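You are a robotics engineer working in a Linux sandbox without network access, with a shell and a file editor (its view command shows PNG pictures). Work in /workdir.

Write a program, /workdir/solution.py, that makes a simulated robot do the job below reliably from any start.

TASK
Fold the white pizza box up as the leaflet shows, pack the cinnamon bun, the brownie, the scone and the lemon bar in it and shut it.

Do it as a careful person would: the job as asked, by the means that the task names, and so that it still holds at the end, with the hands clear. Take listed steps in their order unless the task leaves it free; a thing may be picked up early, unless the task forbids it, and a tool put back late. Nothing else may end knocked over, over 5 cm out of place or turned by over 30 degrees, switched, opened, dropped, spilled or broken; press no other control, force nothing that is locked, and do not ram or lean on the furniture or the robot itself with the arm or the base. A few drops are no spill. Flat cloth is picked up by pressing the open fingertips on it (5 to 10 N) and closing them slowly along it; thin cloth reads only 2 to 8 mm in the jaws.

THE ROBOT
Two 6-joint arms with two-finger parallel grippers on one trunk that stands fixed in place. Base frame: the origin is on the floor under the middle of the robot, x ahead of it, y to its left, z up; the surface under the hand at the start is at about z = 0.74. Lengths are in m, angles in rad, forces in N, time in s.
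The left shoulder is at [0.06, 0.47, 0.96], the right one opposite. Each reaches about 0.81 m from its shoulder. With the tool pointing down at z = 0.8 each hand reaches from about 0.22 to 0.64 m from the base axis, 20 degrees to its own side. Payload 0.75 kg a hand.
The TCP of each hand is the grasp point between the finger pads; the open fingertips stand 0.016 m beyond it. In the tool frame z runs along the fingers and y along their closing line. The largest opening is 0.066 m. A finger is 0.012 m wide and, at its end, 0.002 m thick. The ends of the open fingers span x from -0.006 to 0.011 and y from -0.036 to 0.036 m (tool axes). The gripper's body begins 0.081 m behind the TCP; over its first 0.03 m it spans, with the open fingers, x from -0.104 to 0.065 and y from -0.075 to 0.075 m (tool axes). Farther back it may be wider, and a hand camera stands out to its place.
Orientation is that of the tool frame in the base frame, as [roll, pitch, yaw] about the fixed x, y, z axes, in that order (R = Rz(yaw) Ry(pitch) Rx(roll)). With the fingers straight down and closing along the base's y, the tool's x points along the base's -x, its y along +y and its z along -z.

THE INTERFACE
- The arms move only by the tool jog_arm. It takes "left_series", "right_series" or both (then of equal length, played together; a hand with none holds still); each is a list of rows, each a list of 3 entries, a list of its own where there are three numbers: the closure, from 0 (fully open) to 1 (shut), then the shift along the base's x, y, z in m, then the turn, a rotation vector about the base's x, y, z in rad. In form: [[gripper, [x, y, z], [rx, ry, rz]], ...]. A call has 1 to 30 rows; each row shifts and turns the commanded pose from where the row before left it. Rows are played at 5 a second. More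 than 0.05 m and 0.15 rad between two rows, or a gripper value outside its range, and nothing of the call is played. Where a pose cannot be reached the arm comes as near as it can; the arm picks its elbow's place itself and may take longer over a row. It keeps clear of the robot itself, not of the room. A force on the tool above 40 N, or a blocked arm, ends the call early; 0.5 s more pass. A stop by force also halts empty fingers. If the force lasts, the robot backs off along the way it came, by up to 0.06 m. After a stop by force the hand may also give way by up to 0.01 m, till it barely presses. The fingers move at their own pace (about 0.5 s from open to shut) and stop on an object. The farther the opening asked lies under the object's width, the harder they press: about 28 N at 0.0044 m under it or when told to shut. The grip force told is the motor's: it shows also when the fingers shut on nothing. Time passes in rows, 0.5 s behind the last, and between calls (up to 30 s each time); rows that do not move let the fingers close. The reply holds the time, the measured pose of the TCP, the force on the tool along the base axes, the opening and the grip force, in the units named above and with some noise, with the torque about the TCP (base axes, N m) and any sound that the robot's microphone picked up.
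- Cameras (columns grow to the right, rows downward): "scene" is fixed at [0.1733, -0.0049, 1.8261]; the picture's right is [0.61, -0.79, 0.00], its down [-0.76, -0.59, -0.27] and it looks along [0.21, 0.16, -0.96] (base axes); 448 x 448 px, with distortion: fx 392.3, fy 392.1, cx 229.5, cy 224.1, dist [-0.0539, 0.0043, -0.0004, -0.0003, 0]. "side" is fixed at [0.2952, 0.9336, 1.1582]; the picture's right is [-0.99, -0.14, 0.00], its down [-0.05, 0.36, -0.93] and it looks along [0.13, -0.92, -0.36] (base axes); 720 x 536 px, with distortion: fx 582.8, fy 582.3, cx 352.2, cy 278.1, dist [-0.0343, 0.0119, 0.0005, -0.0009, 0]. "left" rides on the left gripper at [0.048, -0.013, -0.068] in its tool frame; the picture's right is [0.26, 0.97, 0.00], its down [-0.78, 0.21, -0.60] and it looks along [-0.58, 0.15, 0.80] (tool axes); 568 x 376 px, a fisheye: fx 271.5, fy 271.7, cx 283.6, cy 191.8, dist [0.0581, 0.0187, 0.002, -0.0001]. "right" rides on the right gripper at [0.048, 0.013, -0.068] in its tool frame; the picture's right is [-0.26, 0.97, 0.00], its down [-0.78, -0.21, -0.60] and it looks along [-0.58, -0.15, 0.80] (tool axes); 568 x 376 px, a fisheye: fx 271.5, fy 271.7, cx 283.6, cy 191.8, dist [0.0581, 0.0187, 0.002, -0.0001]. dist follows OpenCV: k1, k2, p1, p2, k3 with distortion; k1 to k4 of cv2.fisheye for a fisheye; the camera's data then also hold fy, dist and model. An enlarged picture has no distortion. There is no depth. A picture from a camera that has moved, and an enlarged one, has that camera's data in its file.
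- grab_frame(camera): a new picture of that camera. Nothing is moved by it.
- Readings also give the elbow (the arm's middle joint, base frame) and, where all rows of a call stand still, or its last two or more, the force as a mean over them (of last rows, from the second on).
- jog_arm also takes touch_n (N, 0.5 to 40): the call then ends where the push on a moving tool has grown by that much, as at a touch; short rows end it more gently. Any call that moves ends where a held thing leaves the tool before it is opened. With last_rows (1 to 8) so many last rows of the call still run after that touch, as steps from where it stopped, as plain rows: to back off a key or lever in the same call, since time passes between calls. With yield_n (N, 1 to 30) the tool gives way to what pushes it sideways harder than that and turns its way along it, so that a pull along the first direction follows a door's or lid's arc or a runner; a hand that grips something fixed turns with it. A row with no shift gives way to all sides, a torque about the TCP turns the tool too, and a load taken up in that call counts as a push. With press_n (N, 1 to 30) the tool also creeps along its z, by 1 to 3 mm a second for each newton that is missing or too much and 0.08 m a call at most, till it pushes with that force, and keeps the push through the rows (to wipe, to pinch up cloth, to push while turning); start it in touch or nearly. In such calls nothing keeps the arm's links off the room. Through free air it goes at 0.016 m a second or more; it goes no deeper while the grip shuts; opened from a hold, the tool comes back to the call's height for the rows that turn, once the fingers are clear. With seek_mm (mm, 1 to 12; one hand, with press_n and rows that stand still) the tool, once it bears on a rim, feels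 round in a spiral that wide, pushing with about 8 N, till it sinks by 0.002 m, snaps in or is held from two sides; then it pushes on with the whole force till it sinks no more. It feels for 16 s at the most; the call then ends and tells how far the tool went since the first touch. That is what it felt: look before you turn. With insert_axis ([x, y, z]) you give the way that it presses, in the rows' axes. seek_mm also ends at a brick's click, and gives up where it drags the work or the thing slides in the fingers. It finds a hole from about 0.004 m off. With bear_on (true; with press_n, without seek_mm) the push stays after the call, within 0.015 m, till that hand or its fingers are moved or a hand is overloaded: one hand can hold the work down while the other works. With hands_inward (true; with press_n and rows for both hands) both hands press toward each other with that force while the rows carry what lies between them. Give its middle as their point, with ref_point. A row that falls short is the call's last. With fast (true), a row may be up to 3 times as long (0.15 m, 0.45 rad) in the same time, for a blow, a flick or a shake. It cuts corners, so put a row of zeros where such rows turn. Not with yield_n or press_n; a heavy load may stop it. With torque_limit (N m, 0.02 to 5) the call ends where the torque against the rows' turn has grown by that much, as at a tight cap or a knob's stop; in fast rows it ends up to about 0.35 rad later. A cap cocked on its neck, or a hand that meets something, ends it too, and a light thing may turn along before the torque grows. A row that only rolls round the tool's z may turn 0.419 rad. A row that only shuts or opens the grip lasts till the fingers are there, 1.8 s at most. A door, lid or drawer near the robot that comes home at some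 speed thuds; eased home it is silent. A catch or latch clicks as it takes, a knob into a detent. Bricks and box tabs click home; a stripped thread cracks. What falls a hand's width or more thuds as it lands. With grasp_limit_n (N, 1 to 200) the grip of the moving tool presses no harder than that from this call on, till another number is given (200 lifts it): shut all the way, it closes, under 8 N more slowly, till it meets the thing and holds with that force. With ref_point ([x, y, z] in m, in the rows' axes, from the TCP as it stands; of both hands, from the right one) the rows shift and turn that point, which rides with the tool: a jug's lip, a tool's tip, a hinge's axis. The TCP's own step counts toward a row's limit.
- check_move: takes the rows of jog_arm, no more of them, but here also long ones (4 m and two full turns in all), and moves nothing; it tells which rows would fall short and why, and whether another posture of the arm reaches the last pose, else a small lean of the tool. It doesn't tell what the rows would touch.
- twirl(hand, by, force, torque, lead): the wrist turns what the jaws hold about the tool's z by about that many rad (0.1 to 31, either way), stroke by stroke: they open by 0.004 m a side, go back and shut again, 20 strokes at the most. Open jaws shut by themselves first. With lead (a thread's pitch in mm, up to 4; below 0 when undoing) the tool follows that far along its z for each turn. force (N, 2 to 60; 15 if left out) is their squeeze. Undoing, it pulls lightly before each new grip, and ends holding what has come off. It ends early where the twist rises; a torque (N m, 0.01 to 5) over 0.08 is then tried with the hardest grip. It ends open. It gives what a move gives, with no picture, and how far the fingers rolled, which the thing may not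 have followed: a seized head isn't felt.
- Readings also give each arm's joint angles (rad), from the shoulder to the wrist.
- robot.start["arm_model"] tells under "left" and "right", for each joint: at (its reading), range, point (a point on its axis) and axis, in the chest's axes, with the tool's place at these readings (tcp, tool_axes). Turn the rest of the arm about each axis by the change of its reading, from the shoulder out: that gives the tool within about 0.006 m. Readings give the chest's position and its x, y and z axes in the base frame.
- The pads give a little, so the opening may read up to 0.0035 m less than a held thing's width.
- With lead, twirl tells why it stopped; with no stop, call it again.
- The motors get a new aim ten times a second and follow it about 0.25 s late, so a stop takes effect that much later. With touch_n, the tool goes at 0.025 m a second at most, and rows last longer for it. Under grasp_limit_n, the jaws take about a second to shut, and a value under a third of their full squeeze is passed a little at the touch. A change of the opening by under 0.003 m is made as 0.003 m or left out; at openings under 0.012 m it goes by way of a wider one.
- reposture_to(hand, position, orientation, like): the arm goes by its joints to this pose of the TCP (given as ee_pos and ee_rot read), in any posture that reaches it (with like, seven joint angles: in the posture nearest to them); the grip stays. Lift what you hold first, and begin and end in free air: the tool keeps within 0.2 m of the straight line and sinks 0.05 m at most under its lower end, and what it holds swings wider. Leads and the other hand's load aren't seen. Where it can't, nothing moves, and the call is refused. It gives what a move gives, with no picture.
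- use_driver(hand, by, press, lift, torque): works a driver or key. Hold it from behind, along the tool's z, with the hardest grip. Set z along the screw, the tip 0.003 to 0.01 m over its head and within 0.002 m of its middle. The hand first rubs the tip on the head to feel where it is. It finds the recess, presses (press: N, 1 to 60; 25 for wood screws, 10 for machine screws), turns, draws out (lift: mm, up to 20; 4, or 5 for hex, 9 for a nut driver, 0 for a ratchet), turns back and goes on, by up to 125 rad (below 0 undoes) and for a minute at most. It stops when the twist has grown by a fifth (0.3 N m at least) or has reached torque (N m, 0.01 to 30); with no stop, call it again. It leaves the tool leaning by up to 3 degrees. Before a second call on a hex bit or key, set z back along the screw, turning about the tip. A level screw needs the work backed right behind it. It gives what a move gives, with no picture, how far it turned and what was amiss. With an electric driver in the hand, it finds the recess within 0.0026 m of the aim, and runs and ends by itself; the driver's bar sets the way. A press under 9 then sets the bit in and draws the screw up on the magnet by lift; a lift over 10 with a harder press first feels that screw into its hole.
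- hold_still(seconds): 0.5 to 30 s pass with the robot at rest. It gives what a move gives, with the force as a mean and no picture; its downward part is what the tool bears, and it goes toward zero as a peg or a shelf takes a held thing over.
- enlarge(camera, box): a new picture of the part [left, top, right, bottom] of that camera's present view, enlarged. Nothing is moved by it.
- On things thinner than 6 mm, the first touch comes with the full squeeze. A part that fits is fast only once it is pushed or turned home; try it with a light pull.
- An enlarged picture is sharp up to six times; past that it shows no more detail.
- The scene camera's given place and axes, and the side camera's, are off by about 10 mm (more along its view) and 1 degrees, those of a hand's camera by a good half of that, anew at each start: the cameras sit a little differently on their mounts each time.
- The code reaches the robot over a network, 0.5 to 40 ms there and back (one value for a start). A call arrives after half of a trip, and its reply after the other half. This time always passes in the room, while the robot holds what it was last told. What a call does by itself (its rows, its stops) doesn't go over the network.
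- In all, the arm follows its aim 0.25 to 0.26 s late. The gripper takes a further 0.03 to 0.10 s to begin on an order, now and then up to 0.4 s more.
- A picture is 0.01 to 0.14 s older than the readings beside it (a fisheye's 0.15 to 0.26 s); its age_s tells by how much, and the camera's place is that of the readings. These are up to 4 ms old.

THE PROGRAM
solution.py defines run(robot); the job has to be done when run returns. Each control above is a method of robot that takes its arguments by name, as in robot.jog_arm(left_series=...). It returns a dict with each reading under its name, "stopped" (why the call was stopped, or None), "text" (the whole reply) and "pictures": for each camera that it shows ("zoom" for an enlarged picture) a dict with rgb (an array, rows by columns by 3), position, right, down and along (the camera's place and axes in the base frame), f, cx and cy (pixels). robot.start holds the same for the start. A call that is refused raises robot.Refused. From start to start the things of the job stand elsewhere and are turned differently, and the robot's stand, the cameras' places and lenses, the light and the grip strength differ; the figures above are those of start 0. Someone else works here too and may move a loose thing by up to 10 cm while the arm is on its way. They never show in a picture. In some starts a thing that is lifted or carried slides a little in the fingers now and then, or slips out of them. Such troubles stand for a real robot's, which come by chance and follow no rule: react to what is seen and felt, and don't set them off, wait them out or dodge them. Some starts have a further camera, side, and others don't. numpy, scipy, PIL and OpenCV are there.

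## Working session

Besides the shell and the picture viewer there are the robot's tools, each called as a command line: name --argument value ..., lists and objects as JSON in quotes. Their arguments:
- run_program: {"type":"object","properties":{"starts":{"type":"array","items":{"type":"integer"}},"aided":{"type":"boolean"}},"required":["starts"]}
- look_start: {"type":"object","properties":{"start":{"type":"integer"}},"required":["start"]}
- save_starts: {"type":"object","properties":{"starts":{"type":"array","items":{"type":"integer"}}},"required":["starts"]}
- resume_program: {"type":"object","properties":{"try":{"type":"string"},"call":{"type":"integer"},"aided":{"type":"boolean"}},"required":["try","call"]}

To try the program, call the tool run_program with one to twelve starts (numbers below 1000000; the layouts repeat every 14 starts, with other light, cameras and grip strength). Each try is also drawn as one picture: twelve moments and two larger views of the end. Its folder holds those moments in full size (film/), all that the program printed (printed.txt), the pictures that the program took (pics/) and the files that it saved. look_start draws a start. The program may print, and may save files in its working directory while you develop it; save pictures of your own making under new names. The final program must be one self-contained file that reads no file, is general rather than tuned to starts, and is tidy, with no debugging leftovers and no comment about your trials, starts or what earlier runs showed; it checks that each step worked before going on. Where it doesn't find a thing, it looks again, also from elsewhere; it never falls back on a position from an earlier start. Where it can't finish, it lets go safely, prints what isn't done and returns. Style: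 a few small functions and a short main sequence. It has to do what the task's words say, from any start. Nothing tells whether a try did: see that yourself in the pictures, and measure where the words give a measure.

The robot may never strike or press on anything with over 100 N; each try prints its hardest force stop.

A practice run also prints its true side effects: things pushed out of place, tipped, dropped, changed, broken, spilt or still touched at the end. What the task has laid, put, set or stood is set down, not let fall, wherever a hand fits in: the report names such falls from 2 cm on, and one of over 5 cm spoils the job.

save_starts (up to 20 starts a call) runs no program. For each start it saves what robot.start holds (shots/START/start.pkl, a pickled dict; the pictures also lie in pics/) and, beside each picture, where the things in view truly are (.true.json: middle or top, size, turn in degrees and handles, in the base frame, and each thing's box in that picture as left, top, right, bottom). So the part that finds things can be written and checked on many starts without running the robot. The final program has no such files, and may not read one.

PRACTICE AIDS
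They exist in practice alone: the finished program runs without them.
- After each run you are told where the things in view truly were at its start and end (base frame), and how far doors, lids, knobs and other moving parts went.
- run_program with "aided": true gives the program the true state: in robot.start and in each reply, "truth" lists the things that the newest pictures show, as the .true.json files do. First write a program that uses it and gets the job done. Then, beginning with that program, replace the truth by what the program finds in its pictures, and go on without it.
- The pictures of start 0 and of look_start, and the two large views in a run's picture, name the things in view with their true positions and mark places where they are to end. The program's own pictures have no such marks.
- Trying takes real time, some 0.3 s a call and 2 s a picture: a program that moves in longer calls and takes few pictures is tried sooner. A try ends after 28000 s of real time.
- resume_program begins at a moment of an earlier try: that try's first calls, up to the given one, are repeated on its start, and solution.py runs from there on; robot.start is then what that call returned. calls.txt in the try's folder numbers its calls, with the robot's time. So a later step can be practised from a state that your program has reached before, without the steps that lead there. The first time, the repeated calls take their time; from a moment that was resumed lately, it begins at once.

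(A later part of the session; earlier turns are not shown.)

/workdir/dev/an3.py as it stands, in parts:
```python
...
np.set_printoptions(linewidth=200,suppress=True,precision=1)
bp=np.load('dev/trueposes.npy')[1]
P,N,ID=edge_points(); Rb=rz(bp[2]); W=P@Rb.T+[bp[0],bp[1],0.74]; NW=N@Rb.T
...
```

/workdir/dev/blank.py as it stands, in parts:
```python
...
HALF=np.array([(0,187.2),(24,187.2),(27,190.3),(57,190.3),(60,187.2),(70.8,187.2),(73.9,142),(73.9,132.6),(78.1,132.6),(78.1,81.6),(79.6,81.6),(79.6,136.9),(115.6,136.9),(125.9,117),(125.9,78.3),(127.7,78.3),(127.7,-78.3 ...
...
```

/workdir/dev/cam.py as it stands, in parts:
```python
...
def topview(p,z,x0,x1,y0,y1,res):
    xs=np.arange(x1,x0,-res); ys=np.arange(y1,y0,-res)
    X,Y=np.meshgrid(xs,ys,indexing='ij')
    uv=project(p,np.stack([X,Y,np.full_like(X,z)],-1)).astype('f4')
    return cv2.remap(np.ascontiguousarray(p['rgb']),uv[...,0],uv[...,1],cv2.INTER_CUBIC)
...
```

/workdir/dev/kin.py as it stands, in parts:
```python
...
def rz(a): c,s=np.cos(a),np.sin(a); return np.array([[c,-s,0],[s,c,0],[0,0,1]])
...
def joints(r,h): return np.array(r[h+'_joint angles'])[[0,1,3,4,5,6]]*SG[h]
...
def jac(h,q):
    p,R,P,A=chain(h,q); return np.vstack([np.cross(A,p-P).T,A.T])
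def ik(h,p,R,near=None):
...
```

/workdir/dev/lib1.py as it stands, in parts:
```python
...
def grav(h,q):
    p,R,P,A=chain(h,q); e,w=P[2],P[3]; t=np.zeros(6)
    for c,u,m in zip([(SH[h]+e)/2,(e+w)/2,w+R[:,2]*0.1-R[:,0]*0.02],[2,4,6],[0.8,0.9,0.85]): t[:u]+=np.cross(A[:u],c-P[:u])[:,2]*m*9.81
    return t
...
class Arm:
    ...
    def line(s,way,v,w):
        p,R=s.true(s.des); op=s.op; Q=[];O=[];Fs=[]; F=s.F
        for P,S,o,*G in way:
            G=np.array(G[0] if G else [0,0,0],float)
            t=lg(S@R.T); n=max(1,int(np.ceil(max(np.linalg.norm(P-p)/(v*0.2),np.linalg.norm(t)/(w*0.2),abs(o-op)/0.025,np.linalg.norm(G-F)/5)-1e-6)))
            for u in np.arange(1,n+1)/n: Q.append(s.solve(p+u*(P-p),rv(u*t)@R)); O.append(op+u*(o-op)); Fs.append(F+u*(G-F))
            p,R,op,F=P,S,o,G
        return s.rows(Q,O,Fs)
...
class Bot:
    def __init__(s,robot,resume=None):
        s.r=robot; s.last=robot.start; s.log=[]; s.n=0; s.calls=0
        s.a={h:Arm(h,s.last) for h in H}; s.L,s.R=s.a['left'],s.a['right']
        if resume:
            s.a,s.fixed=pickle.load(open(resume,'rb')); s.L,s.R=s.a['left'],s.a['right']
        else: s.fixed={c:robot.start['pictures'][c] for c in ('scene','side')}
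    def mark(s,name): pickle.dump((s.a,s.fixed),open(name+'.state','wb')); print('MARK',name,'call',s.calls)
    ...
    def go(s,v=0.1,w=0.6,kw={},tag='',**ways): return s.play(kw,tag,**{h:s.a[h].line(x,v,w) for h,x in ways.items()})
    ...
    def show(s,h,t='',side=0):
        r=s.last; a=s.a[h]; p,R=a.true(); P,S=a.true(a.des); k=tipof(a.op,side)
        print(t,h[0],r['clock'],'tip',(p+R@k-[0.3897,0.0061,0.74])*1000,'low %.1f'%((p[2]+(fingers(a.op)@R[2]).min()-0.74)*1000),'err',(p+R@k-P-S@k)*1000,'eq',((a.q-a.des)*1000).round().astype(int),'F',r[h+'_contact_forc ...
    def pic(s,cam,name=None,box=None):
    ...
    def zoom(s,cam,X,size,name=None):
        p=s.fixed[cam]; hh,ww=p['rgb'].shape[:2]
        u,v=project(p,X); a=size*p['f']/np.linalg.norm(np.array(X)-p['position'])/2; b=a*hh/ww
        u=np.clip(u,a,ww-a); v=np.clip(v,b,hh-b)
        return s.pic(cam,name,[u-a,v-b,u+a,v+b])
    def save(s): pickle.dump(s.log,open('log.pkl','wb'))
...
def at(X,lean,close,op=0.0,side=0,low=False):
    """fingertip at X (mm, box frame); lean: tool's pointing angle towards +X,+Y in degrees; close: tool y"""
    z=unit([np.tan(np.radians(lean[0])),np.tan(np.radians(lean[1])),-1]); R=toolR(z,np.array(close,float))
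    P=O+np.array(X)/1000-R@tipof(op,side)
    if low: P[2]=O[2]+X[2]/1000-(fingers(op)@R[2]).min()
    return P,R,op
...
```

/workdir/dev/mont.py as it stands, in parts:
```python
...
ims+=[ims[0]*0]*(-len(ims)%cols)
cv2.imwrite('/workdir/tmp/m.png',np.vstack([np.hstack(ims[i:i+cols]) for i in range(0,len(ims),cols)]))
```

```bash
cd /workdir; cat > dev/an6.py <<'EOF'
import sys; sys.path.append('dev')
from lib1 import *
import glob
import matplotlib; matplotlib.use('agg'); import matplotlib.pyplot as plt
fig,ax=plt.subplots(2,6,figsize=(18,7))
for k,h in enumerate(H):
    E=[];T=[];G=[];D=[]
    for f in sorted(glob.glob('runs/0*/log.pkl')):
        if '007' in f or int(f[5:8])<4: continue
        for e in pickle.load(open(f,'rb')):
            r=e['r']; q=joints(r,h); qc=ik(h,*e['cmd'][h])
            if qc is None or e.get('tag')=='sync' or np.abs(q-qc).max()>0.2: continue
            t=jac(h,q).T@np.r_[r[h+'_contact_force'],r[h+'_torque']]
            E.append(q-qc+SAG*grav(h,q));T.append(t);D.append(int(f[5:8]))
    E,T=map(np.array,(E,T))
    for j in range(6): ax[k,j].scatter(E[:,j]*1000,T[:,j],c=D,s=9); ax[k,j].grid()
plt.tight_layout(); plt.savefig('tmp/m.png',dpi=80)
EOF
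python3 dev/an6.py
```

```text
Traceback (most recent call last):
  File "/workdir/dev/an6.py", line 4, in <module>
    import matplotlib; matplotlib.use('agg'); import matplotlib.pyplot as plt
    ^^^^^^^^^^^^^^^^^
ModuleNotFoundError: No module named 'matplotlib'
```

```bash
cd /workdir; cat > dev/plot.py <<'EOF'
import numpy as np, cv2
def scat(x,y,c=None,w=300,h=300,title=''):
    im=np.full((h,w,3),255,'u1'); x=np.asarray(x,float); y=np.asarray(y,float)
    lo=np.array([x.min(),y.min()]); hi=np.array([x.max(),y.max()]); sp=hi-lo+1e-9
    f=lambda a,b:(int(15+(a-lo[0])/sp[0]*(w-30)),int(h-15-(b-lo[1])/sp[1]*(h-40)))
    cv2.line(im,f(0,lo[1]),f(0,hi[1]),(200,200,200)); cv2.line(im,f(lo[0],0),f(hi[0],0),(200,200,200))
    cols=[(255,0,0),(0,160,0),(0,0,255),(200,0,200),(0,160,200),(0,0,0),(160,160,0),(120,120,120)]
    for i,(a,b) in enumerate(zip(x,y)): cv2.circle(im,f(a,b),2,cols[0 if c is None else int(c[i])%8],-1)
    cv2.putText(im,'%s x %.3g..%.3g y %.3g..%.3g'%(title,lo[0],hi[0],lo[1],hi[1]),(3,12),0,0.4,(0,0,0))
    return im
EOF
sed -i 's/^import matplotlib.*/from plot import */; s/^fig,ax.*/ims=[]/; s/^    for j in range(6): ax.*/    ims.append(np.hstack([scat(E[:,j]*1000,T[:,j],D,title=str(j)) for j in range(5)]))/; s/^plt.tight.*/cv2.imwrite("tmp\/m.png",np.vstack(ims))/' dev/an6.py; python3 dev/an6.py
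```

```text
(no output)
```

View /workdir/tmp/m.png

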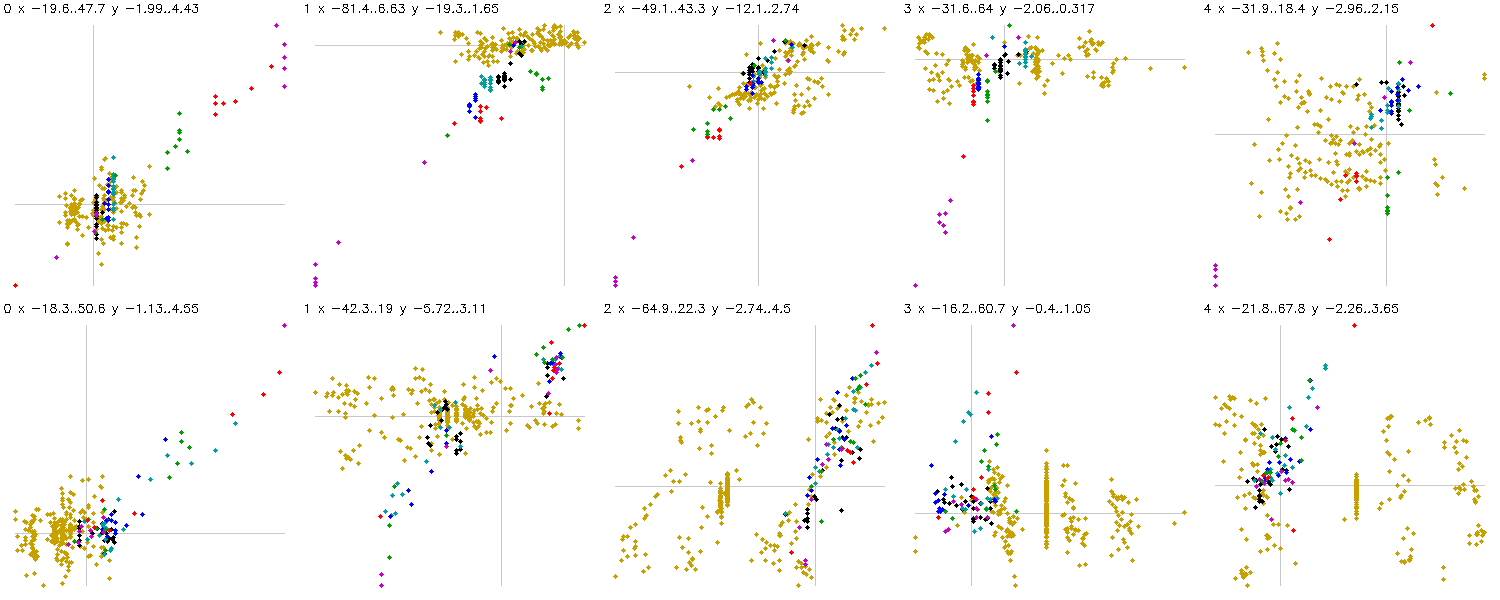

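```bash
cd /workdir; cat > solution.py <<'EOF'
import sys; sys.path.append('/workdir/dev')
from lib1 import *
def run(robot):
    b=Bot(robot,'/workdir/runs/011_start1/down.state')
    op=0.066
    hl=lambda z,*F:at([40,5,z],(0,-25),[-1,0,0],op,0,True)+F
    f=lambda x,z,*F:at([x,-35,z],(8,15),[-1,0,0],op,1,True)+F
    look=lambda:b.zoom('side',O+[-0.11,-0.03,0.015],0.08)
    b.show('right','',1)
    for F in ([0,0,-12],[5,0,-12],[10,0,-12],[12,0,-9],[12,0,-6]):
        b.go(right=[f(-127,-4,F)],v=0.02); b.show('right',str(F),1)
    look()
    def to(th,N,L,r=51):
        t=np.radians(th)
        return f(-76.6-r*np.cos(t),r*np.sin(t)-4,[N,0,L])
    for a in ((0,12,-3),(1,12,0),(4,12,1),(8,12,1),(14,11,1),(20,9,1),(30,6,1)):
        b.go(right=[to(*a)],v=0.02); b.show('right',str(a),1); look()
    b.mark('up')
    b.go(right=[f(-140,20)],v=0.03); look()
    robot.hold_still(seconds=5); look()
    b.save()
EOF
```

```text
(no output)
```

resume_program --try "011_start1" --call 6 --aided true

```text
start 1: the program ran to its end; ended at 27 s after 24 calls; force stops 0; side effects: bun box is still touched; picture: runs/012_start1/film.png
truly, at the start (base frame, m): white pizza box middle [0.39, 0.006, 0.741], turned 180.0 degrees; cinnamon bun middle [0.442, 0.301, 0.762], turned 17.0 degrees; white pizza box inside top [0.39, 0.004, 0.743], turned 180.0 degrees; brownie middle [0.356, 0.277, 0.761], turned 23.0 degrees; scone middle [0.328, 0.365, 0.763], turned 37.0 degrees; lemon bar middle [0.414, 0.39, 0.76], turned 102.0 degrees; white pizza box right side middle [0.287, 0.006, 0.741], turned to -0.0 degrees (shut 90.0, open 0.0); white pizza box right back ear middle [0.287, -0.101, 0.741], turned to 0.0 degrees (shut 90.0, open 0.0); white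 pizza box right front ear middle [0.288, 0.114, 0.741], turned to -0.0 degrees (shut 90.0, open 0.0); white pizza box back wall middle [0.389, -0.101, 0.741], turned to -0.0 degrees (shut 90.0, open 0.0); white pizza box front wall middle [0.39, 0.113, 0.741], turned to -0.0 degrees (shut 90.0, open 0.0); white pizza box wall top middle [0.39, 0.142, 0.741], turned to -0.0 degrees (shut 90.0, open 0.0); white pizza box right lid wing middle [0.298, -0.206, 0.741], turned to 0.0 degrees (shut 90.0, open 0.0); white pizza box left side middle [0.492, 0.006, 0.741], turned to -0.0 degrees (shut 90.0, open 0.0); white pizza box inner wall middle [0.39, 0.171, 0.741], turned to 0.0 degrees (shut 90.0, open 0.0); white pizza box lid middle [0.389, -0.203, 0.741], turned to 0.0 degrees (shut 90.0, open 0.0)
truly, at the end (base frame, m): white pizza box middle [0.391, 0.008, 0.741], turned -180.0 degrees; cinnamon bun middle [0.442, 0.301, 0.762], turned 17.0 degrees; white pizza box inside top [0.391, 0.006, 0.743], turned -180.0 degrees; brownie middle [0.356, 0.277, 0.761], turned 23.0 degrees; scone middle [0.328, 0.365, 0.763], turned 37.0 degrees; lemon bar middle [0.414, 0.39, 0.76], turned 102.0 degrees; white pizza box right side middle [0.289, 0.008, 0.742], turned to 0.0 degrees (shut 90.0, open 0.0); white pizza box left side middle [0.493, 0.008, 0.742], turned to 0.0 degrees (shut 90.0, open 0.0); white pizza box right back ear middle [0.29, -0.099, 0.742], turned to 0.0 degrees (shut 90.0, open 0.0); white pizza box front wall middle [0.391, 0.115, 0.742], turned to 0.1 degrees (shut 90.0, open 0.0); white pizza box left front ear middle [0.493, 0.116, 0.742], turned to 0.0 degrees (shut 90.0, open 0.0); white pizza box back wall middle [0.391, -0.099, 0.741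], turned to 0.0 degrees (shut 90.0, open 0.0); white pizza box wall top middle [0.391, 0.144, 0.742], turned to -0.0 degrees (shut 90.0, open 0.0); white pizza box left back ear middle [0.493, -0.099, 0.742], turned to 0.0 degrees (shut 90.0, open 0.0); white pizza box right front ear middle [0.289, 0.115, 0.742], turned to -0.0 degrees (shut 90.0, open 0.0); white pizza box inner wall middle [0.391, 0.173, 0.742], turned to -0.0 degrees (shut 90.0, open 0.0)
truly, parts that move: white pizza box right side turns from 90 (shut) to 0 (open) degrees: -0 at the start, -0 to 9.9 on the way, 0 at the end; white pizza box right back ear turns from 90 (shut) to 0 (open) degrees: 0 at the start, 0 to 0 on the way, 0 at the end; white pizza box right front ear turns from 90 (shut) to 0 (open) degrees: -0 at the start, -0 to -0 on the way, -0 at the end; white pizza box back wall turns from 90 (shut) to 0 (open) degrees: -0 at the start, -0 to -0 on the way, 0 at the end; white pizza box front wall turns from 90 (shut) to 0 (open) degrees: -0 at the start, -0 to 0.1 on the way, 0.1 at the end; white pizza box wall top turns from 90 (shut) to 0 (open) degrees: -0 at the start, -0 to -0 on the way, -0 at the end; white pizza box right lid wing turns from 90 (shut) to 0 (open) degrees: 0 at the start, 0 to 0 on the way, 0 at the end; white pizza box left side turns from 90 (shut) to 0 (open) degrees: -0 at the start, -0 to -0 on the way, 0 at the end
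131.6  -37.7   -2.1] low -3.7 err [-4.6 -2.7  0.3] eq [ 4 -9 16  8 -2 -6] F [-2.4, -3.3, 19.6] op 0.0658
[5, 0, -12] r 12.2 tip [-127.4  -39.    -1.4] low -3.0 err [-0.4 -4.   1. ] eq [  1  -9  11 -17   3  -1] F [-5.7, -4.2, 5.2] op 0.066
[10, 0, -12] r 12.9 tip [-125.7  -39.9   -2.2] low -3.8 err [ 1.3 -4.9  0.1] eq [ -4  -7  11 -12   1  -8] F [-10.4, -4.6, 6.0] op 0.066
[12, 0, -9] r 13.6 tip [-125.4  -39.9   -1.8] low -3.4 err [ 1.6 -4.9  0.6] eq [ -6  -7   9  -5   5 -13] F [-14.0, -7.8, 1.7] op 0.066
[12, 0, -6] r 14.3 tip [-125.4  -39.8   -1.8] low -3.3 err [ 1.6 -4.8  0.6] eq [-6 -7  9 -6  5 -6] F [-13.0, -6.2, 0.9] op 0.066
   T1 BOX[0.39, 0.006, 0.741],180,0 rs=0 ls=0 rbe=0 fw=0 lfe=0 bw=0 wt=0 lbe=0 rfe=0 iw=0
(0, 12, -3) r 15.1 tip [-124.7  -39.6   -1.4] low -3.0 err [ 2.9 -4.6  0.9] eq [-9 -6  7 -3  6 -3] F [-13.4, -8.8, -0.6] op 0.066
   T2 BOX[0.39, 0.007, 0.741],-180,0 rs=0 ls=0 rbe=0 fw=0 lfe=0 bw=0 wt=0 lbe=0 rfe=0 iw=0
(1, 12, 0) r 15.8 tip [-123.6  -39.1   -0.9] low -2.5 err [ 4.  -4.1  0.6] eq [-11  -4   5  -1   4  -4] F [-11.0, -4.1, -2.0] op 0.066
   T3 BOX[0.391, 0.008, 0.741],-180,0 rs=1 ls=0 rbe=0 fw=0 lfe=0 bw=0 wt=0 lbe=0 rfe=0 iw=0
(4, 12, 1) r 16.6 tip [-123.9  -39.    -0.8] low -2.4 err [ 3.6 -4.  -2. ] eq [-11   2   5   3  -2  -6] F [-11.9, -4.6, -4.5] op 0.066
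   T4 BOX[0.391, 0.008, 0.741],-180,0 rs=1 ls=0 rbe=0 fw=0 lfe=0 bw=0 wt=0 lbe=0 rfe=0 iw=0
(8, 12, 1) r 17.3 tip [-123.6  -39.2    3. ] low 1.4 err [ 3.5 -4.2 -1.7] eq [-11   4  -1   2  10  -7] F [-11.4, -4.4, -6.0] op 0.066
   T5 BOX[0.391, 0.008, 0.741],-180,0 rs=5 ls=0 rbe=0 fw=0 lfe=0 bw=0 wt=0 lbe=0 rfe=0 iw=0
(14, 11, 1) r 18.3 tip [-122.6  -38.7    6.9] low 5.4 err [ 3.5 -3.7 -3. ] eq [-9  6 -1 -4  4 -6] F [-9.3, -2.4, -6.3] op 0.066
   T6 BOX[0.391, 0.008, 0.741],-180,0 rs=9 ls=0 rbe=0 fw=0 lfe=0 bw=0 wt=0 lbe=0 rfe=0 iw=0
(20, 9, 1) r 19.2 tip [-98.  -40.   23.4] low 21.6 err [26.5 -5.   8.3] eq [-51 -11  -9  -3  -7  -9] F [-0.2, -1.6, -2.1] op 0.066
   T7 BOX[0.391, 0.008, 0.741],-180,0 ls=0 rs=0 rbe=0 fw=0 bw=0 lfe=0 wt=0 lbe=0 iw=0 rfe=0
(30, 6, 1) r 20.4 tip [-102.4  -37.6   29.6] low 27.8 err [18.4 -2.6  6.5] eq [-33 -10  -4 -10 -11   1] F [-0.6, -1.0, -3.3] op 0.066
   T8 BOX[0.391, 0.008, 0.741],-180,0 ls=0 rs=0 rbe=0 fw=0 bw=0 lfe=0 wt=0 lbe=0 iw=0 rfe=0
MARK up call 20
   T9 BOX[0.391, 0.008, 0.741],-180,0 rs=0 ls=0 rbe=0 fw=0 lfe=0 bw=0 wt=0 lbe=0 rfe=0 iw=0
   T10 BOX[0.391, 0.008, 0.741],-180,0 rs=0 ls=0 rbe=0 fw=0 lfe=0 bw=0 wt=0 lbe=0 rfe=0 iw=0
```

```bash
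cd /workdir; cat > solution.py <<'EOF'
import sys; sys.path.append('/workdir/dev')
from lib1 import *
def run(robot):
    b=Bot(robot,'/workdir/runs/011_start1/down.state')
    op=0.066
    hl=lambda z,*F:at([40,5,z],(0,-25),[-1,0,0],op,0,True)+F
    f=lambda x,z,*F:at([x,-35,z],(8,15),[-1,0,0],op,1,True)+F
    look=lambda:b.zoom('side',O+[-0.11,-0.03,0.015],0.08)
    b.go(right=[f(-127,-4,F) for F in ([0,0,-12],[5,0,-12],[10,0,-14],[18,0,-14])],left=[hl(1,[-13,0,-27])],v=0.02); b.show('right','',1); b.show('left')
    look()
    def to(th,N,T,r=51):
        t=np.radians(th)
        return f(-75-r*np.cos(t),r*np.sin(t)-4,[N*np.cos(t)+T*np.sin(t),0,T*np.cos(t)-N*np.sin(t)])
    for a in ((0,18,-5),(8,18,4),(16,18,6),(24,18,6),(32,18,6),(40,16,6)):
        b.go(right=[to(*a)],v=0.03); b.show('right',str(a),1); look()
    b.mark('up')
    b.go(right=[f(-140,30)],v=0.03); look()
    robot.hold_still(seconds=5); look()
    b.save()
EOF
```

```text
(no output)
```

resume_program --try "011_start1" --call 6 --aided true

```text
start 1: the program ran to its end; ended at 25 s after 18 calls; force stops 1, the hardest at 44 N; side effects: bun box is still touched; picture: runs/013_start1/film.png
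truly, at the start (base frame, m): white pizza box middle [0.39, 0.006, 0.741], turned 180.0 degrees; cinnamon bun middle [0.442, 0.301, 0.762], turned 17.0 degrees; white pizza box inside top [0.39, 0.004, 0.743], turned 180.0 degrees; brownie middle [0.356, 0.277, 0.761], turned 23.0 degrees; scone middle [0.328, 0.365, 0.763], turned 37.0 degrees; lemon bar middle [0.414, 0.39, 0.76], turned 102.0 degrees; white pizza box right side middle [0.287, 0.006, 0.741], turned to -0.0 degrees (shut 90.0, open 0.0); white pizza box right back ear middle [0.287, -0.101, 0.741], turned to 0.0 degrees (shut 90.0, open 0.0); white pizza box right front ear middle [0.288, 0.114, 0.741], turned to -0.0 degrees (shut 90.0, open 0.0); white pizza box back wall middle [0.389, -0.101, 0.741], turned to -0.0 degrees (shut 90.0, open 0.0); white pizza box front wall middle [0.39, 0.113, 0.741], turned to -0.0 degrees (shut 90.0, open 0.0); white pizza box wall top middle [0.39, 0.142, 0.741], turned to -0.0 degrees (shut 90.0, open 0.0); white pizza box right lid wing middle [0.298, -0.206, 0.741], turned to 0.0 degrees (shut 90.0, open 0.0); white pizza box left side middle [0.492, 0.006, 0.741], turned to -0.0 degrees (shut 90.0, open 0.0); white pizza box inner wall middle [0.39, 0.171, 0.741], turned to 0.0 degrees (shut 90.0, open 0.0); white pizza box lid middle [0.389, -0.203, 0.741], turned to 0.0 degrees (shut 90.0, open 0.0)
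truly, at the end (base frame, m): white pizza box middle [0.389, 0.006, 0.741], turned 180.0 degrees; cinnamon bun middle [0.442, 0.301, 0.762], turned 17.0 degrees; white pizza box inside top [0.389, 0.005, 0.743], turned 180.0 degrees; brownie middle [0.356, 0.277, 0.761], turned 23.0 degrees; scone middle [0.328, 0.365, 0.763], turned 37.0 degrees; lemon bar middle [0.414, 0.39, 0.76], turned 102.0 degrees; white pizza box right side middle [0.287, 0.006, 0.747], turned to 12.9 degrees (shut 90.0, open 0.0); white pizza box left side middle [0.491, 0.006, 0.742], turned to 0.0 degrees (shut 90.0, open 0.0); white pizza box right back ear middle [0.287, -0.1, 0.747], turned to 0.0 degrees (shut 90.0, open 0.0); white pizza box front wall middle [0.389, 0.114, 0.742], turned to 0.0 degrees (shut 90.0, open 0.0); white pizza box left front ear middle [0.491, 0.114, 0.742], turned to 0.0 degrees (shut 90.0, open 0.0); white pizza box back wall middle [0.389, -0.101, 0.742], turned to 0.0 degrees (shut 90.0, open 0.0); white pizza box wall top middle [0.389, 0.143, 0.742], turned to -0.0 degrees (shut 90.0, open 0.0); white pizza box left back ear middle [0.491, -0.1, 0.742], turned to 0.0 degrees (shut 90.0, open 0.0); white pizza box inner wall middle [0.389, 0.171, 0.742], turned to -0.0 degrees (shut 90.0, open 0.0); white pizza box right front ear middle [0.288, 0.114, 0.747], turned to 0.0 degrees (shut 90.0, open 0.0)
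truly, parts that move: white pizza box right side turns from 90 (shut) to 0 (open) degrees: -0 at the start, -0 to 34.6 on the way, 12.9 at the end; white pizza box right back ear turns from 90 (shut) to 0 (open) degrees: 0 at the start, 0 to 0 on the way, 0 at the end; white pizza box right front ear turns from 90 (shut) to 0 (open) degrees: -0 at the start, -0 to -0 on the way, 0 at the end; white pizza box back wall turns from 90 (shut) to 0 (open) degrees: -0 at the start, -0 to -0 on the way, 0 at the end; white pizza box front wall turns from 90 (shut) to 0 (open) degrees: -0 at the start, -0 to -0 on the way, 0 at the end; white pizza box wall top turns from 90 (shut) to 0 (open) degrees: -0 at the start, -0 to -0 on the way, -0 at the end; white pizza box right lid wing turns from 90 (shut) to 0 (open) degrees: 0 at the start, 0 to 0 on the way, 0 at the end; white pizza box left side turns from 90 (shut) to 0 (open) degrees: -0 at the start, -0 to -0 on the way, 0 at the end
 r 12.5 tip [-126.5  -39.    -2.2] low -3.8 err [ 0.5 -4.   0.2] eq [ -3  -4   4  -6  10 -11] F [-18.4, -4.2, 5.7] op 0.066
 l 12.5 tip [38.5  4.3  4.2] low 1.8 err [-1.5 -0.7  0.9] eq [-2 -5  7 -4 -5  5] F [11.3, 1.6, 35.4] op 0.0658
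   T1 BOX[0.389, 0.006, 0.741],180,0 rs=0 ls=0 rbe=0 fw=0 lfe=0 bw=0 wt=0 lbe=0 rfe=0 iw=0
(0, 18, -5) r 13.4 tip [-126.1  -39.    -2. ] low -3.6 err [-0.1 -4.   0.3] eq [ -4  -5   6   3   9 -15] F [-21.3, -9.2, -0.5] op 0.066
   T2 BOX[0.389, 0.006, 0.741],180,0 rs=0 ls=0 rbe=0 fw=0 lfe=0 bw=0 wt=0 lbe=0 rfe=0 iw=0
(8, 18, 4) r 14.4 tip [-126.   -38.9    0.5] low -1.0 err [-0.5 -3.9 -4.2] eq [-3  8  0  0  9 -5] F [-20.3, -6.3, -4.6] op 0.066
   T3 BOX[0.389, 0.006, 0.741],180,0 rs=3 ls=0 rbe=0 fw=0 lfe=0 bw=0 wt=0 lbe=0 rfe=0 iw=0
(16, 18, 6) r 15.3 tip [-125.   -39.     7.6] low 6.1 err [-1.  -4.  -4.1] eq [-2  6  4 -1  5 -8] F [-19.6, -3.7, -4.6] op 0.066
   T4 BOX[0.389, 0.006, 0.741],180,0 rs=10 ls=0 rbe=0 fw=0 lfe=0 bw=0 wt=0 lbe=0 rfe=0 iw=0
(24, 18, 6) r 16.3 tip [-124.4  -39.3   13.5] low 11.9 err [-2.8 -4.3 -4.9] eq [ 0  7  5  3  7 -8] F [-20.2, -4.8, -2.3] op 0.066
   T5 BOX[0.389, 0.006, 0.741],180,0 rs=18 ls=0 rbe=0 fw=0 lfe=0 bw=0 wt=0 lbe=0 rfe=0 iw=0
(32, 18, 6) r 17.2 tip [-121.3  -39.4   19.5] low 17.9 err [-3.  -4.4 -5.2] eq [ 1  6  7  0  5 -2] F [-19.5, -4.6, -0.1] op 0.066
   T6 BOX[0.389, 0.006, 0.741],180,0 rs=25 ls=0 rbe=0 fw=0 lfe=0 bw=0 wt=0 lbe=0 rfe=0 iw=0
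(40, 16, 6) r 18.2 tip [-117.6  -39.    26.9] low 25.4 err [-3.5 -4.  -3.5] eq [ 3  2  7  0  8 -4] F [-18.0, -6.0, 3.3] op 0.066
   T7 BOX[0.389, 0.006, 0.741],180,0 rs=34 ls=0 rbe=0 fw=0 lfe=0 bw=0 wt=0 lbe=0 rfe=0 iw=0
MARK up call 14
  >> stops so far: 1, the hardest at 44 N
  >> stopped in row 4 (left hand): the force on the tool passed its limit at 44 N (the readings are from after the stop); the commanded pose is now the measured one
STOP stopped in row 4 (left hand): the force on the tool passed its limit at 44 N (the readings are from after the stop); the commanded pose is now the measured one
   T8 BOX[0.389, 0.006, 0.741],180,0 rs=12 ls=0 rbe=0 fw=0 lfe=0 bw=0 wt=0 lbe=0 iw=0 rfe=0
   T9 BOX[0.389, 0.006, 0.741],180,0 rs=12 ls=0 rbe=0 fw=0 lfe=0 bw=0 wt=0 lbe=0 iw=0 rfe=0
```

```bash
cd /workdir; cat > dev/tops.py <<'EOF'
import sys; sys.path.append('dev')
from cam import *
import pickle
ims=[]
for s in eval(sys.argv[1]):
    st=pickle.load(open('shots/%d/start.pkl'%s,'rb')); p=st['pictures']['scene']
    res=0.0024; im=topview(p,0.74,0.0,0.95,-0.62,0.62,res)[:,:,::-1].copy()
    f=lambda x,y:(int((0.62-y)/res),int((0.95-x)/res))
    for x in np.arange(0.1,0.95,0.1):
        for y in np.arange(-0.6,0.61,0.1): cv2.circle(im,f(x,y),1,(0,0,255),-1)
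    for y in (0.47,-0.47):
        for r in (0.6,0.7): cv2.circle(im,f(0.06,y),int(r/res),(0,255,0),1)
    cv2.line(im,f(0.2,-0.6),f(0.2,0.6),(255,0,0))
    cv2.putText(im,str(s),(5,25),0,0.8,(0,0,255),2); ims.append(im)
cv2.imwrite('tmp/m.png',np.vstack([np.hstack(ims[i:i+3]) for i in range(0,len(ims),3)]))
EOF
python3 dev/tops.py "[8,9,10,12,3,6]"
```

```text
(no output)
```

View /workdir/tmp/m.png

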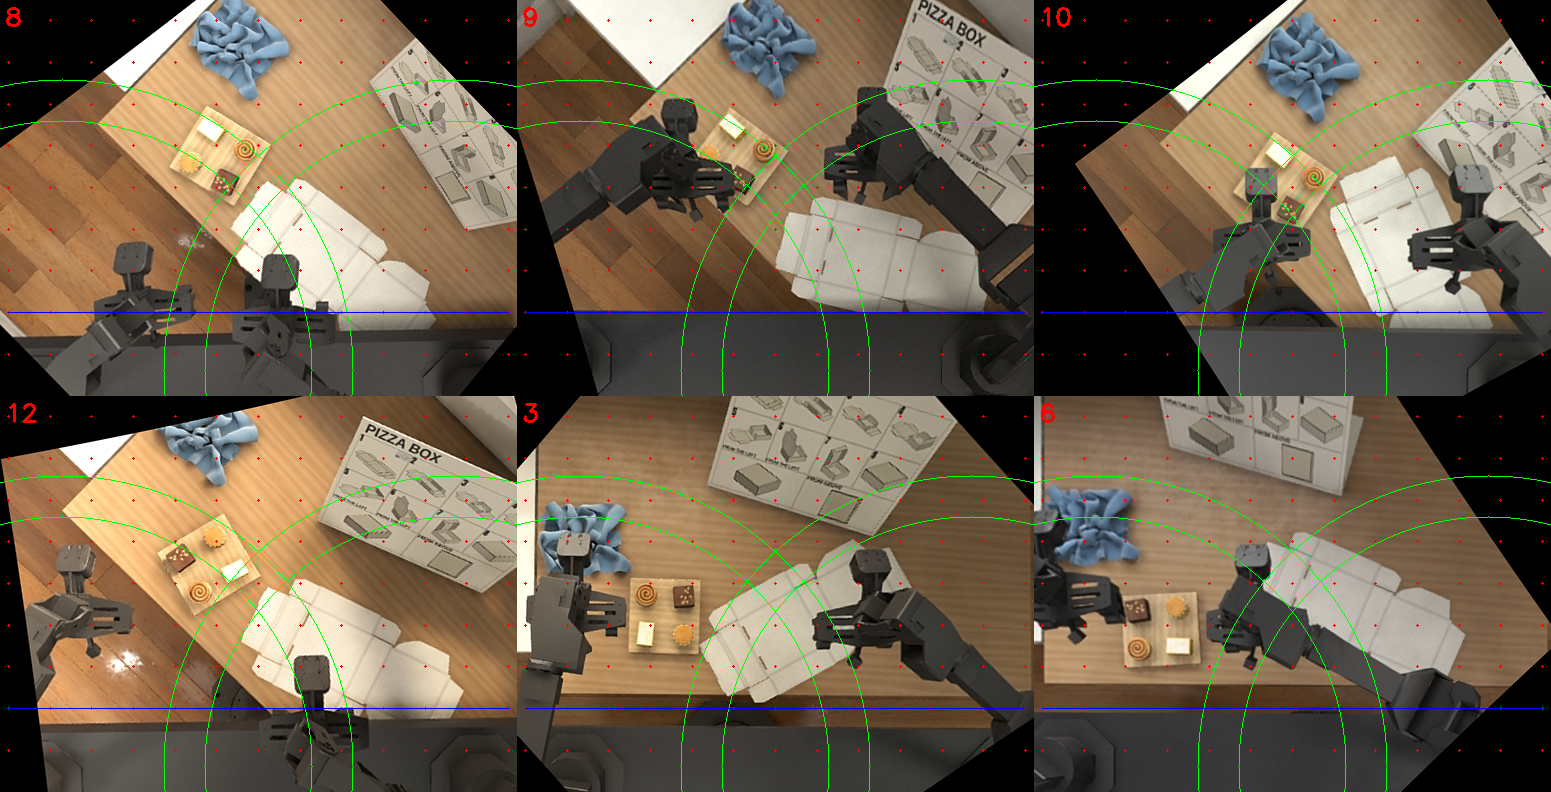

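```bash
cd /workdir; cat > dev/tops.py <<'EOF'
import sys; sys.path.append('dev')
from blank import *
import pickle
ims=[]; x0,y0,yaw=eval(sys.argv[2]); TP=np.load('dev/trueposes.npy')
for s in eval(sys.argv[1]):
    st=pickle.load(open('shots/%d/start.pkl'%s,'rb')); p=st['pictures']['scene']
    res=0.002; im=topview(p,0.74,0.1,0.8,-0.62,0.3,res)[:,:,::-1].copy()
    f=lambda x,y:(int((0.3-y)/res),int((0.8-x)/res))
    for x in np.arange(0.1,0.95,0.1):
        for y in np.arange(-0.6,0.61,0.1): cv2.circle(im,f(x,y),1,(0,0,255),-1)
    out=np.r_[HALF,HALF[::-1]*[-1,1]]
    for (a,b,c),col in (((x0,y0,np.radians(yaw)),(0,0,255)),(TP[s],(255,255,0))):
        W=out@rz(c)[:2,:2].T+[a,b]; cv2.polylines(im,[np.array([f(*w) for w in W])],True,col)
    cv2.circle(im,f(0.06,0.47),int(0.65/res),(0,255,0),1)
    cv2.line(im,f(0.2,-0.6),f(0.2,0.6),(255,0,0))
    cv2.putText(im,str(s),(5,25),0,0.8,(0,0,255),2); ims.append(im)
cv2.imwrite('tmp/m.png',np.vstack([np.hstack(ims[i:i+3]) for i in range(0,len(ims),3)]))
EOF
python3 dev/tops.py "[8,9,10,12,3,6]" "(0.39,-0.14,0)"
```

```text
(no output)
```

View /workdir/tmp/m.png

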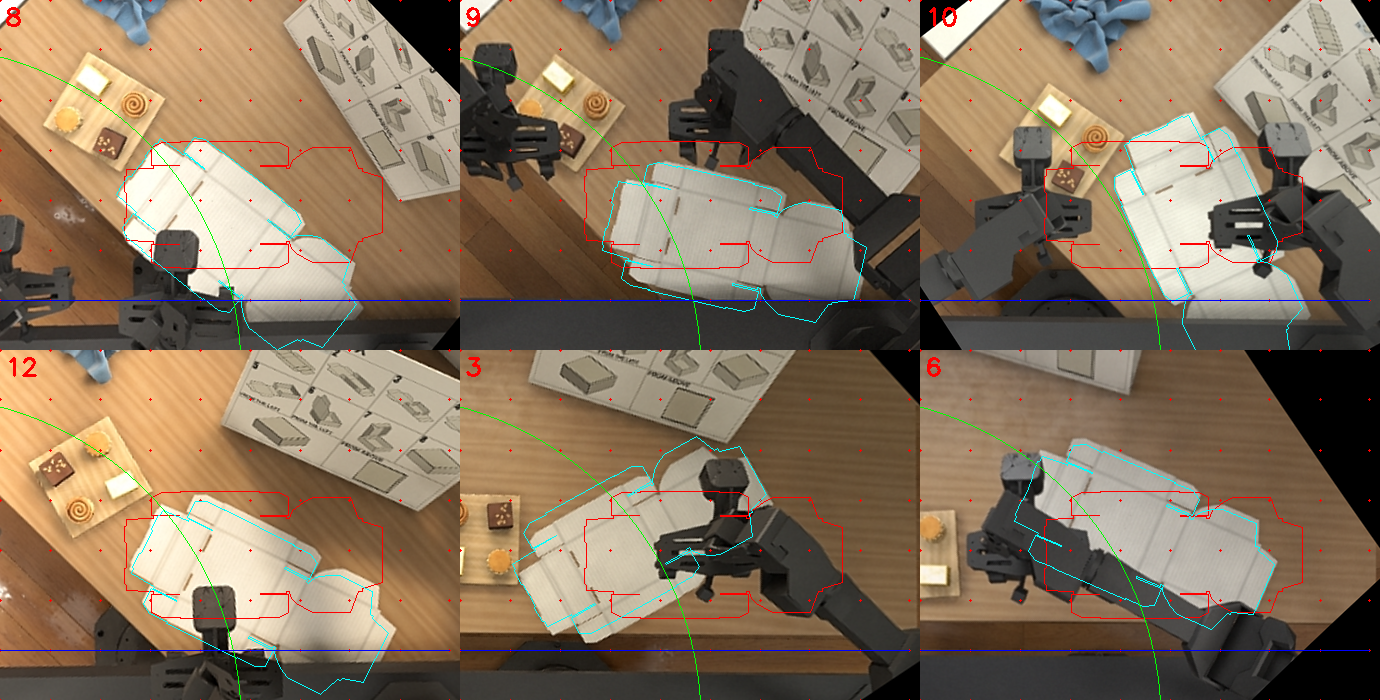

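```bash
cd /workdir; ls runs/002_start1 runs/003_start1 | head -80 | tr '\n' ' '; cat dev/geom1.py; ls tmp
```

```text
runs/002_start1: blank.pkl blank.png blank1.pkl blank1.png blank2.pkl blank2.png calls.txt film film.png leaf.pkl leaf.png leaf1.pkl leaf1.png leaf2.pkl leaf2.png leaf3.pkl leaf3.png leaf4.pkl leaf4.png pics printed.txt side.pkl side.png side1.pkl side1.png solution.py  runs/003_start1: calls.txt film film.png g0.pkl g0.png g0z.pkl g0z.png g1.pkl g1.png g1z.pkl g1z.png g2.pkl g2.png g2z.pkl g2z.png g3.pkl g3.png g3z.pkl g3z.png g4.pkl g4.png g4z.pkl g4z.png h0.pkl h0.png h1.pkl h1.png pics printed.txt solution.py import sys; sys.path.append('dev')
from cam import *
import pickle
res=0.0002
out=[]
for n,y0,y1 in (('blank1',0.0,0.22),('blank2',-0.345,-0.06),('blank',-0.35,0.22)):
    p=pickle.load(open(f'runs/002_start1/{n}.pkl','rb'))
    im=topview(p,0.743,0.22,0.56,y0,y1,res)
    f=cv2.GaussianBlur(im.astype('f4'),(0,0),1)
    sat=(f[...,0]-f[...,2])/(f[...,0]+f[...,2]+1)
    m=((sat<0.19)&(f.sum(-1)>300)).astype('u1')
    cs,_=cv2.findContours(m,cv2.RETR_LIST,cv2.CHAIN_APPROX_NONE)
    print(n)
    for c in cs:
        if len(c)>200:
            a=cv2.approxPolyDP(c,3,True)[:,0]
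            P=np.c_[0.56-a[:,1]*res,y1-a[:,0]*res]
            print(np.round((P-[0.3897,0.0061])*1000,1).tolist())
cal.pkl
d.pkl
m.png
m2.png
```

```bash
cd /workdir; python3 - <<'EOF'
import cv2,numpy as np
ims=[]
for i in range(5):
    im=cv2.imread('runs/003_start1/g%d.png'%i); im=(255*(im/255.)**0.6).astype('u1'); ims.append(cv2.resize(im,(520,390),interpolation=cv2.INTER_AREA))
ims.append(cv2.resize(cv2.imread('runs/003_start1/h0.png'),(520,390)))
cv2.imwrite('tmp/m.png',np.vstack([np.hstack(ims[:3]),np.hstack(ims[3:])]))
EOF
cat runs/003_start1/solution.py
```

```text
import numpy as np, cv2, pickle, os, time, sys
from scipy.spatial.transform import Rotation as Rot
def proj(p,X):
    d=np.array(X)-p['position']; z=d@p['along']
    return p['cx']+p['f']*(d@p['right'])/z, p['cy']+p['f']*(d@p['down'])/z
def run(robot):
    print(os.getcwd(), sys.version, os.cpu_count(), os.path.exists('/workdir/shots'))
    def sv(n, r, cam):
        p = r['pictures'][cam]
        cv2.imwrite(n+'.png', p['rgb'][:,:,::-1])
        pickle.dump((p,{k:v for k,v in r.items() if k!='pictures'}), open(n+'.pkl','wb'))
    def show(t,r,h='right'):
        print(t, r['clock'], r[h+'_ee_pos'], r[h+'_ee_rot'], r[h+'_contact_force'], r[h+'_opening'], r['stopped'])
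    side=robot.start['pictures']['side']
    def shot(n,r):
        u,v=proj(side,np.array(r['right_ee_pos'])+[0,0,0.08])
        sv(n,robot.enlarge(camera='side',box=[int(u-140),int(max(0,v-104)),int(u+140),int(max(0,v-104)+208)]),'zoom')
        u,v=proj(side,np.array(r['right_ee_pos'])+[0,0,0.02])
        sv(n+'z',robot.enlarge(camera='side',box=[int(u-60),int(v-45),int(u+60),int(v+45)]),'zoom')
    show('start',robot.start)
    Z=[0,0,0]
    for i in range(3):
        t=time.time(); r = robot.jog_arm(right_series=[[0,Z,Z]]); show('zero %.2f'%(time.time()-t),r)
    r = robot.jog_arm(right_series=[[0,[0.01,0.02,-0.005],Z]]*10); show('m',r)
    for i in range(2):
        r = robot.jog_arm(right_series=[[0,Z,Z]]); show('zero',r)
    for d in ([0.002,0,0],[-0.002,0,0],[0,0,0.002],[0,0,-0.002],[0,0.002,0],[0,-0.002,0]):
        for i in range(8):
            r = robot.jog_arm(right_series=[[0,d,Z]]); show(str(d),r)
    t=time.time();shot('g0',r); print(time.time()-t)
    sv('h0',robot.grab_frame(camera='right'),'right')
    r = robot.jog_arm(right_series=[[0,Z,[0,0,0.1309]]]*12); show('rot',r); shot('g1',r)
    r = robot.jog_arm(right_series=[[1,Z,Z]]*4); show('cl',r); shot('g2',r)
    sv('h1',robot.grab_frame(camera='right'),'right')
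    r = robot.jog_arm(right_series=[[1,Z,[0,0,-0.1309]]]*24); show('rot',r); shot('g3',r)
    for g in (0.9,0.8,0.7,0.5,0.3,0.1,0):
        r = robot.jog_arm(right_series=[[g,Z,Z]]*2); show('g %.1f'%g,r)
    shot('g4',r)
    print(robot.check_move(right_series=[[0,[0.6,0,0],Z]])['text'])
```

View /workdir/tmp/m.png

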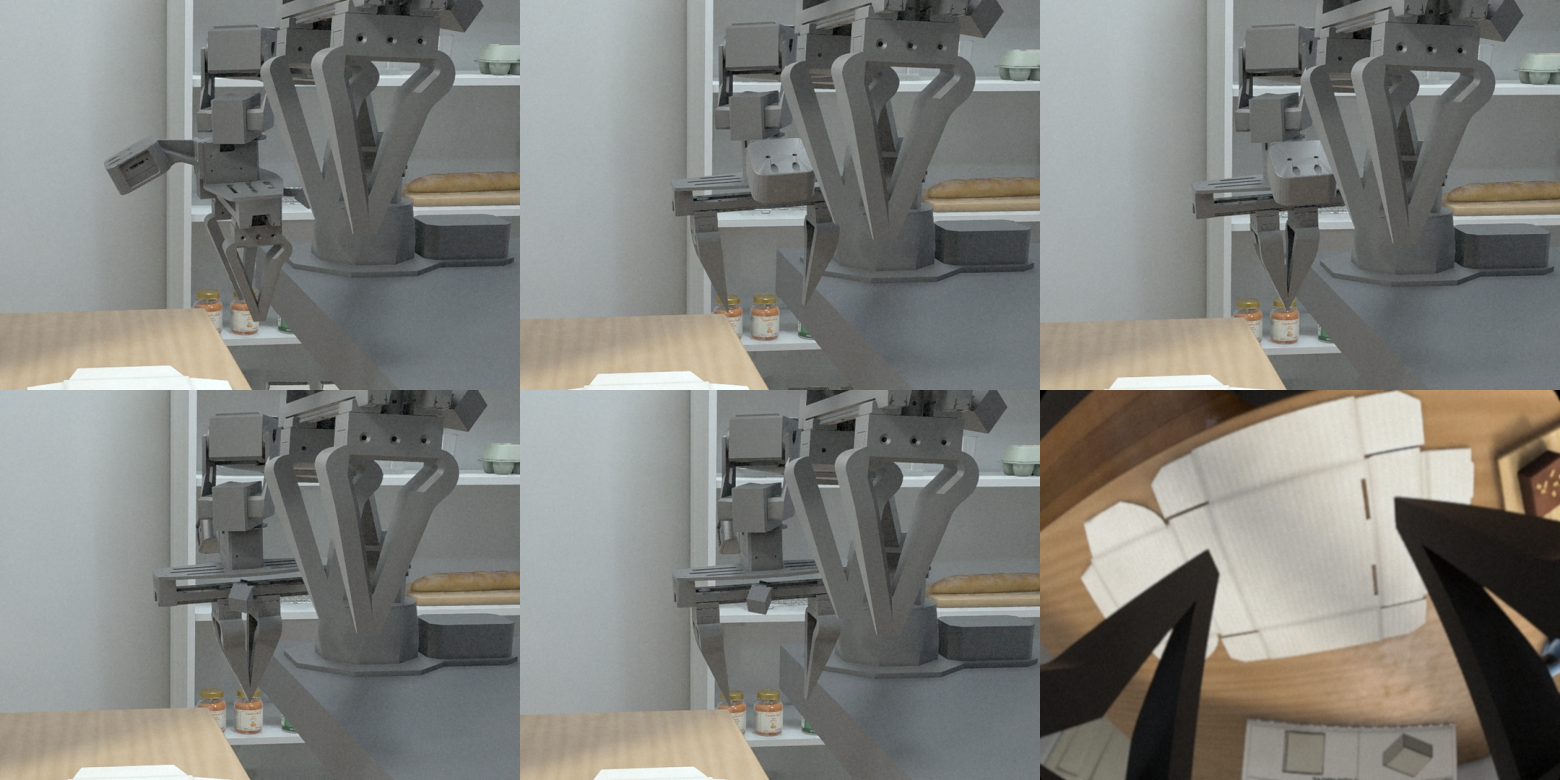

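```bash
cd /workdir; cat > solution.py <<'EOF'
import sys; sys.path.append('/workdir/dev')
from lib1 import *
def run(robot):
    b=Bot(robot,'/workdir/runs/013_start1/up.state')
    op=0.066
    hl=lambda z,*F:at([40,5,z],(0,-25),[-1,0,0],op,0,True)+F
    f=lambda x,z,op=0.066,y=-60:at([x,y,z],(8,18),[-1,0,0],op,1,True)
    look=lambda:b.zoom('side',O+[-0.08,-0.03,0.03],0.14)
    b.go(left=[hl(1,[0,0,-20])],right=[f(-118,28,y=-35),f(-135,25,y=-35)],v=0.03)
    def to(th,r=38):
        t=np.radians(th)
        return f(-76.6-r*np.cos(t)-1.5*np.sin(t),r*np.sin(t)-3,0.066 if th<45 else 0.03)
    b.go(right=[f(-132,0)],v=0.04); look()
    b.go(right=[f(-125,0),f(-121,15),f(-113,27)]+[to(t) for t in (70,)],v=0.04); b.show('right','',1); look()
    last=70
    for top,hold in ((70,0),(95,0),(95,0),(95,15),(115,0),(135,0)):
        b.go(right=[to(t) for t in np.linspace(last,top,5)],v=0.04)
        if hold: robot.hold_still(seconds=hold)
        b.show('right','th%d'%top,1); look()
        last=max(50,top-50)
        b.go(right=[to(t) for t in np.linspace(top,last,4)]+([f(-130,25)] if top<80 else []),v=0.04); b.show('right','back',1); look()
    robot.hold_still(seconds=20); look()
    b.save()
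EOF
```

```text
(no output)
```

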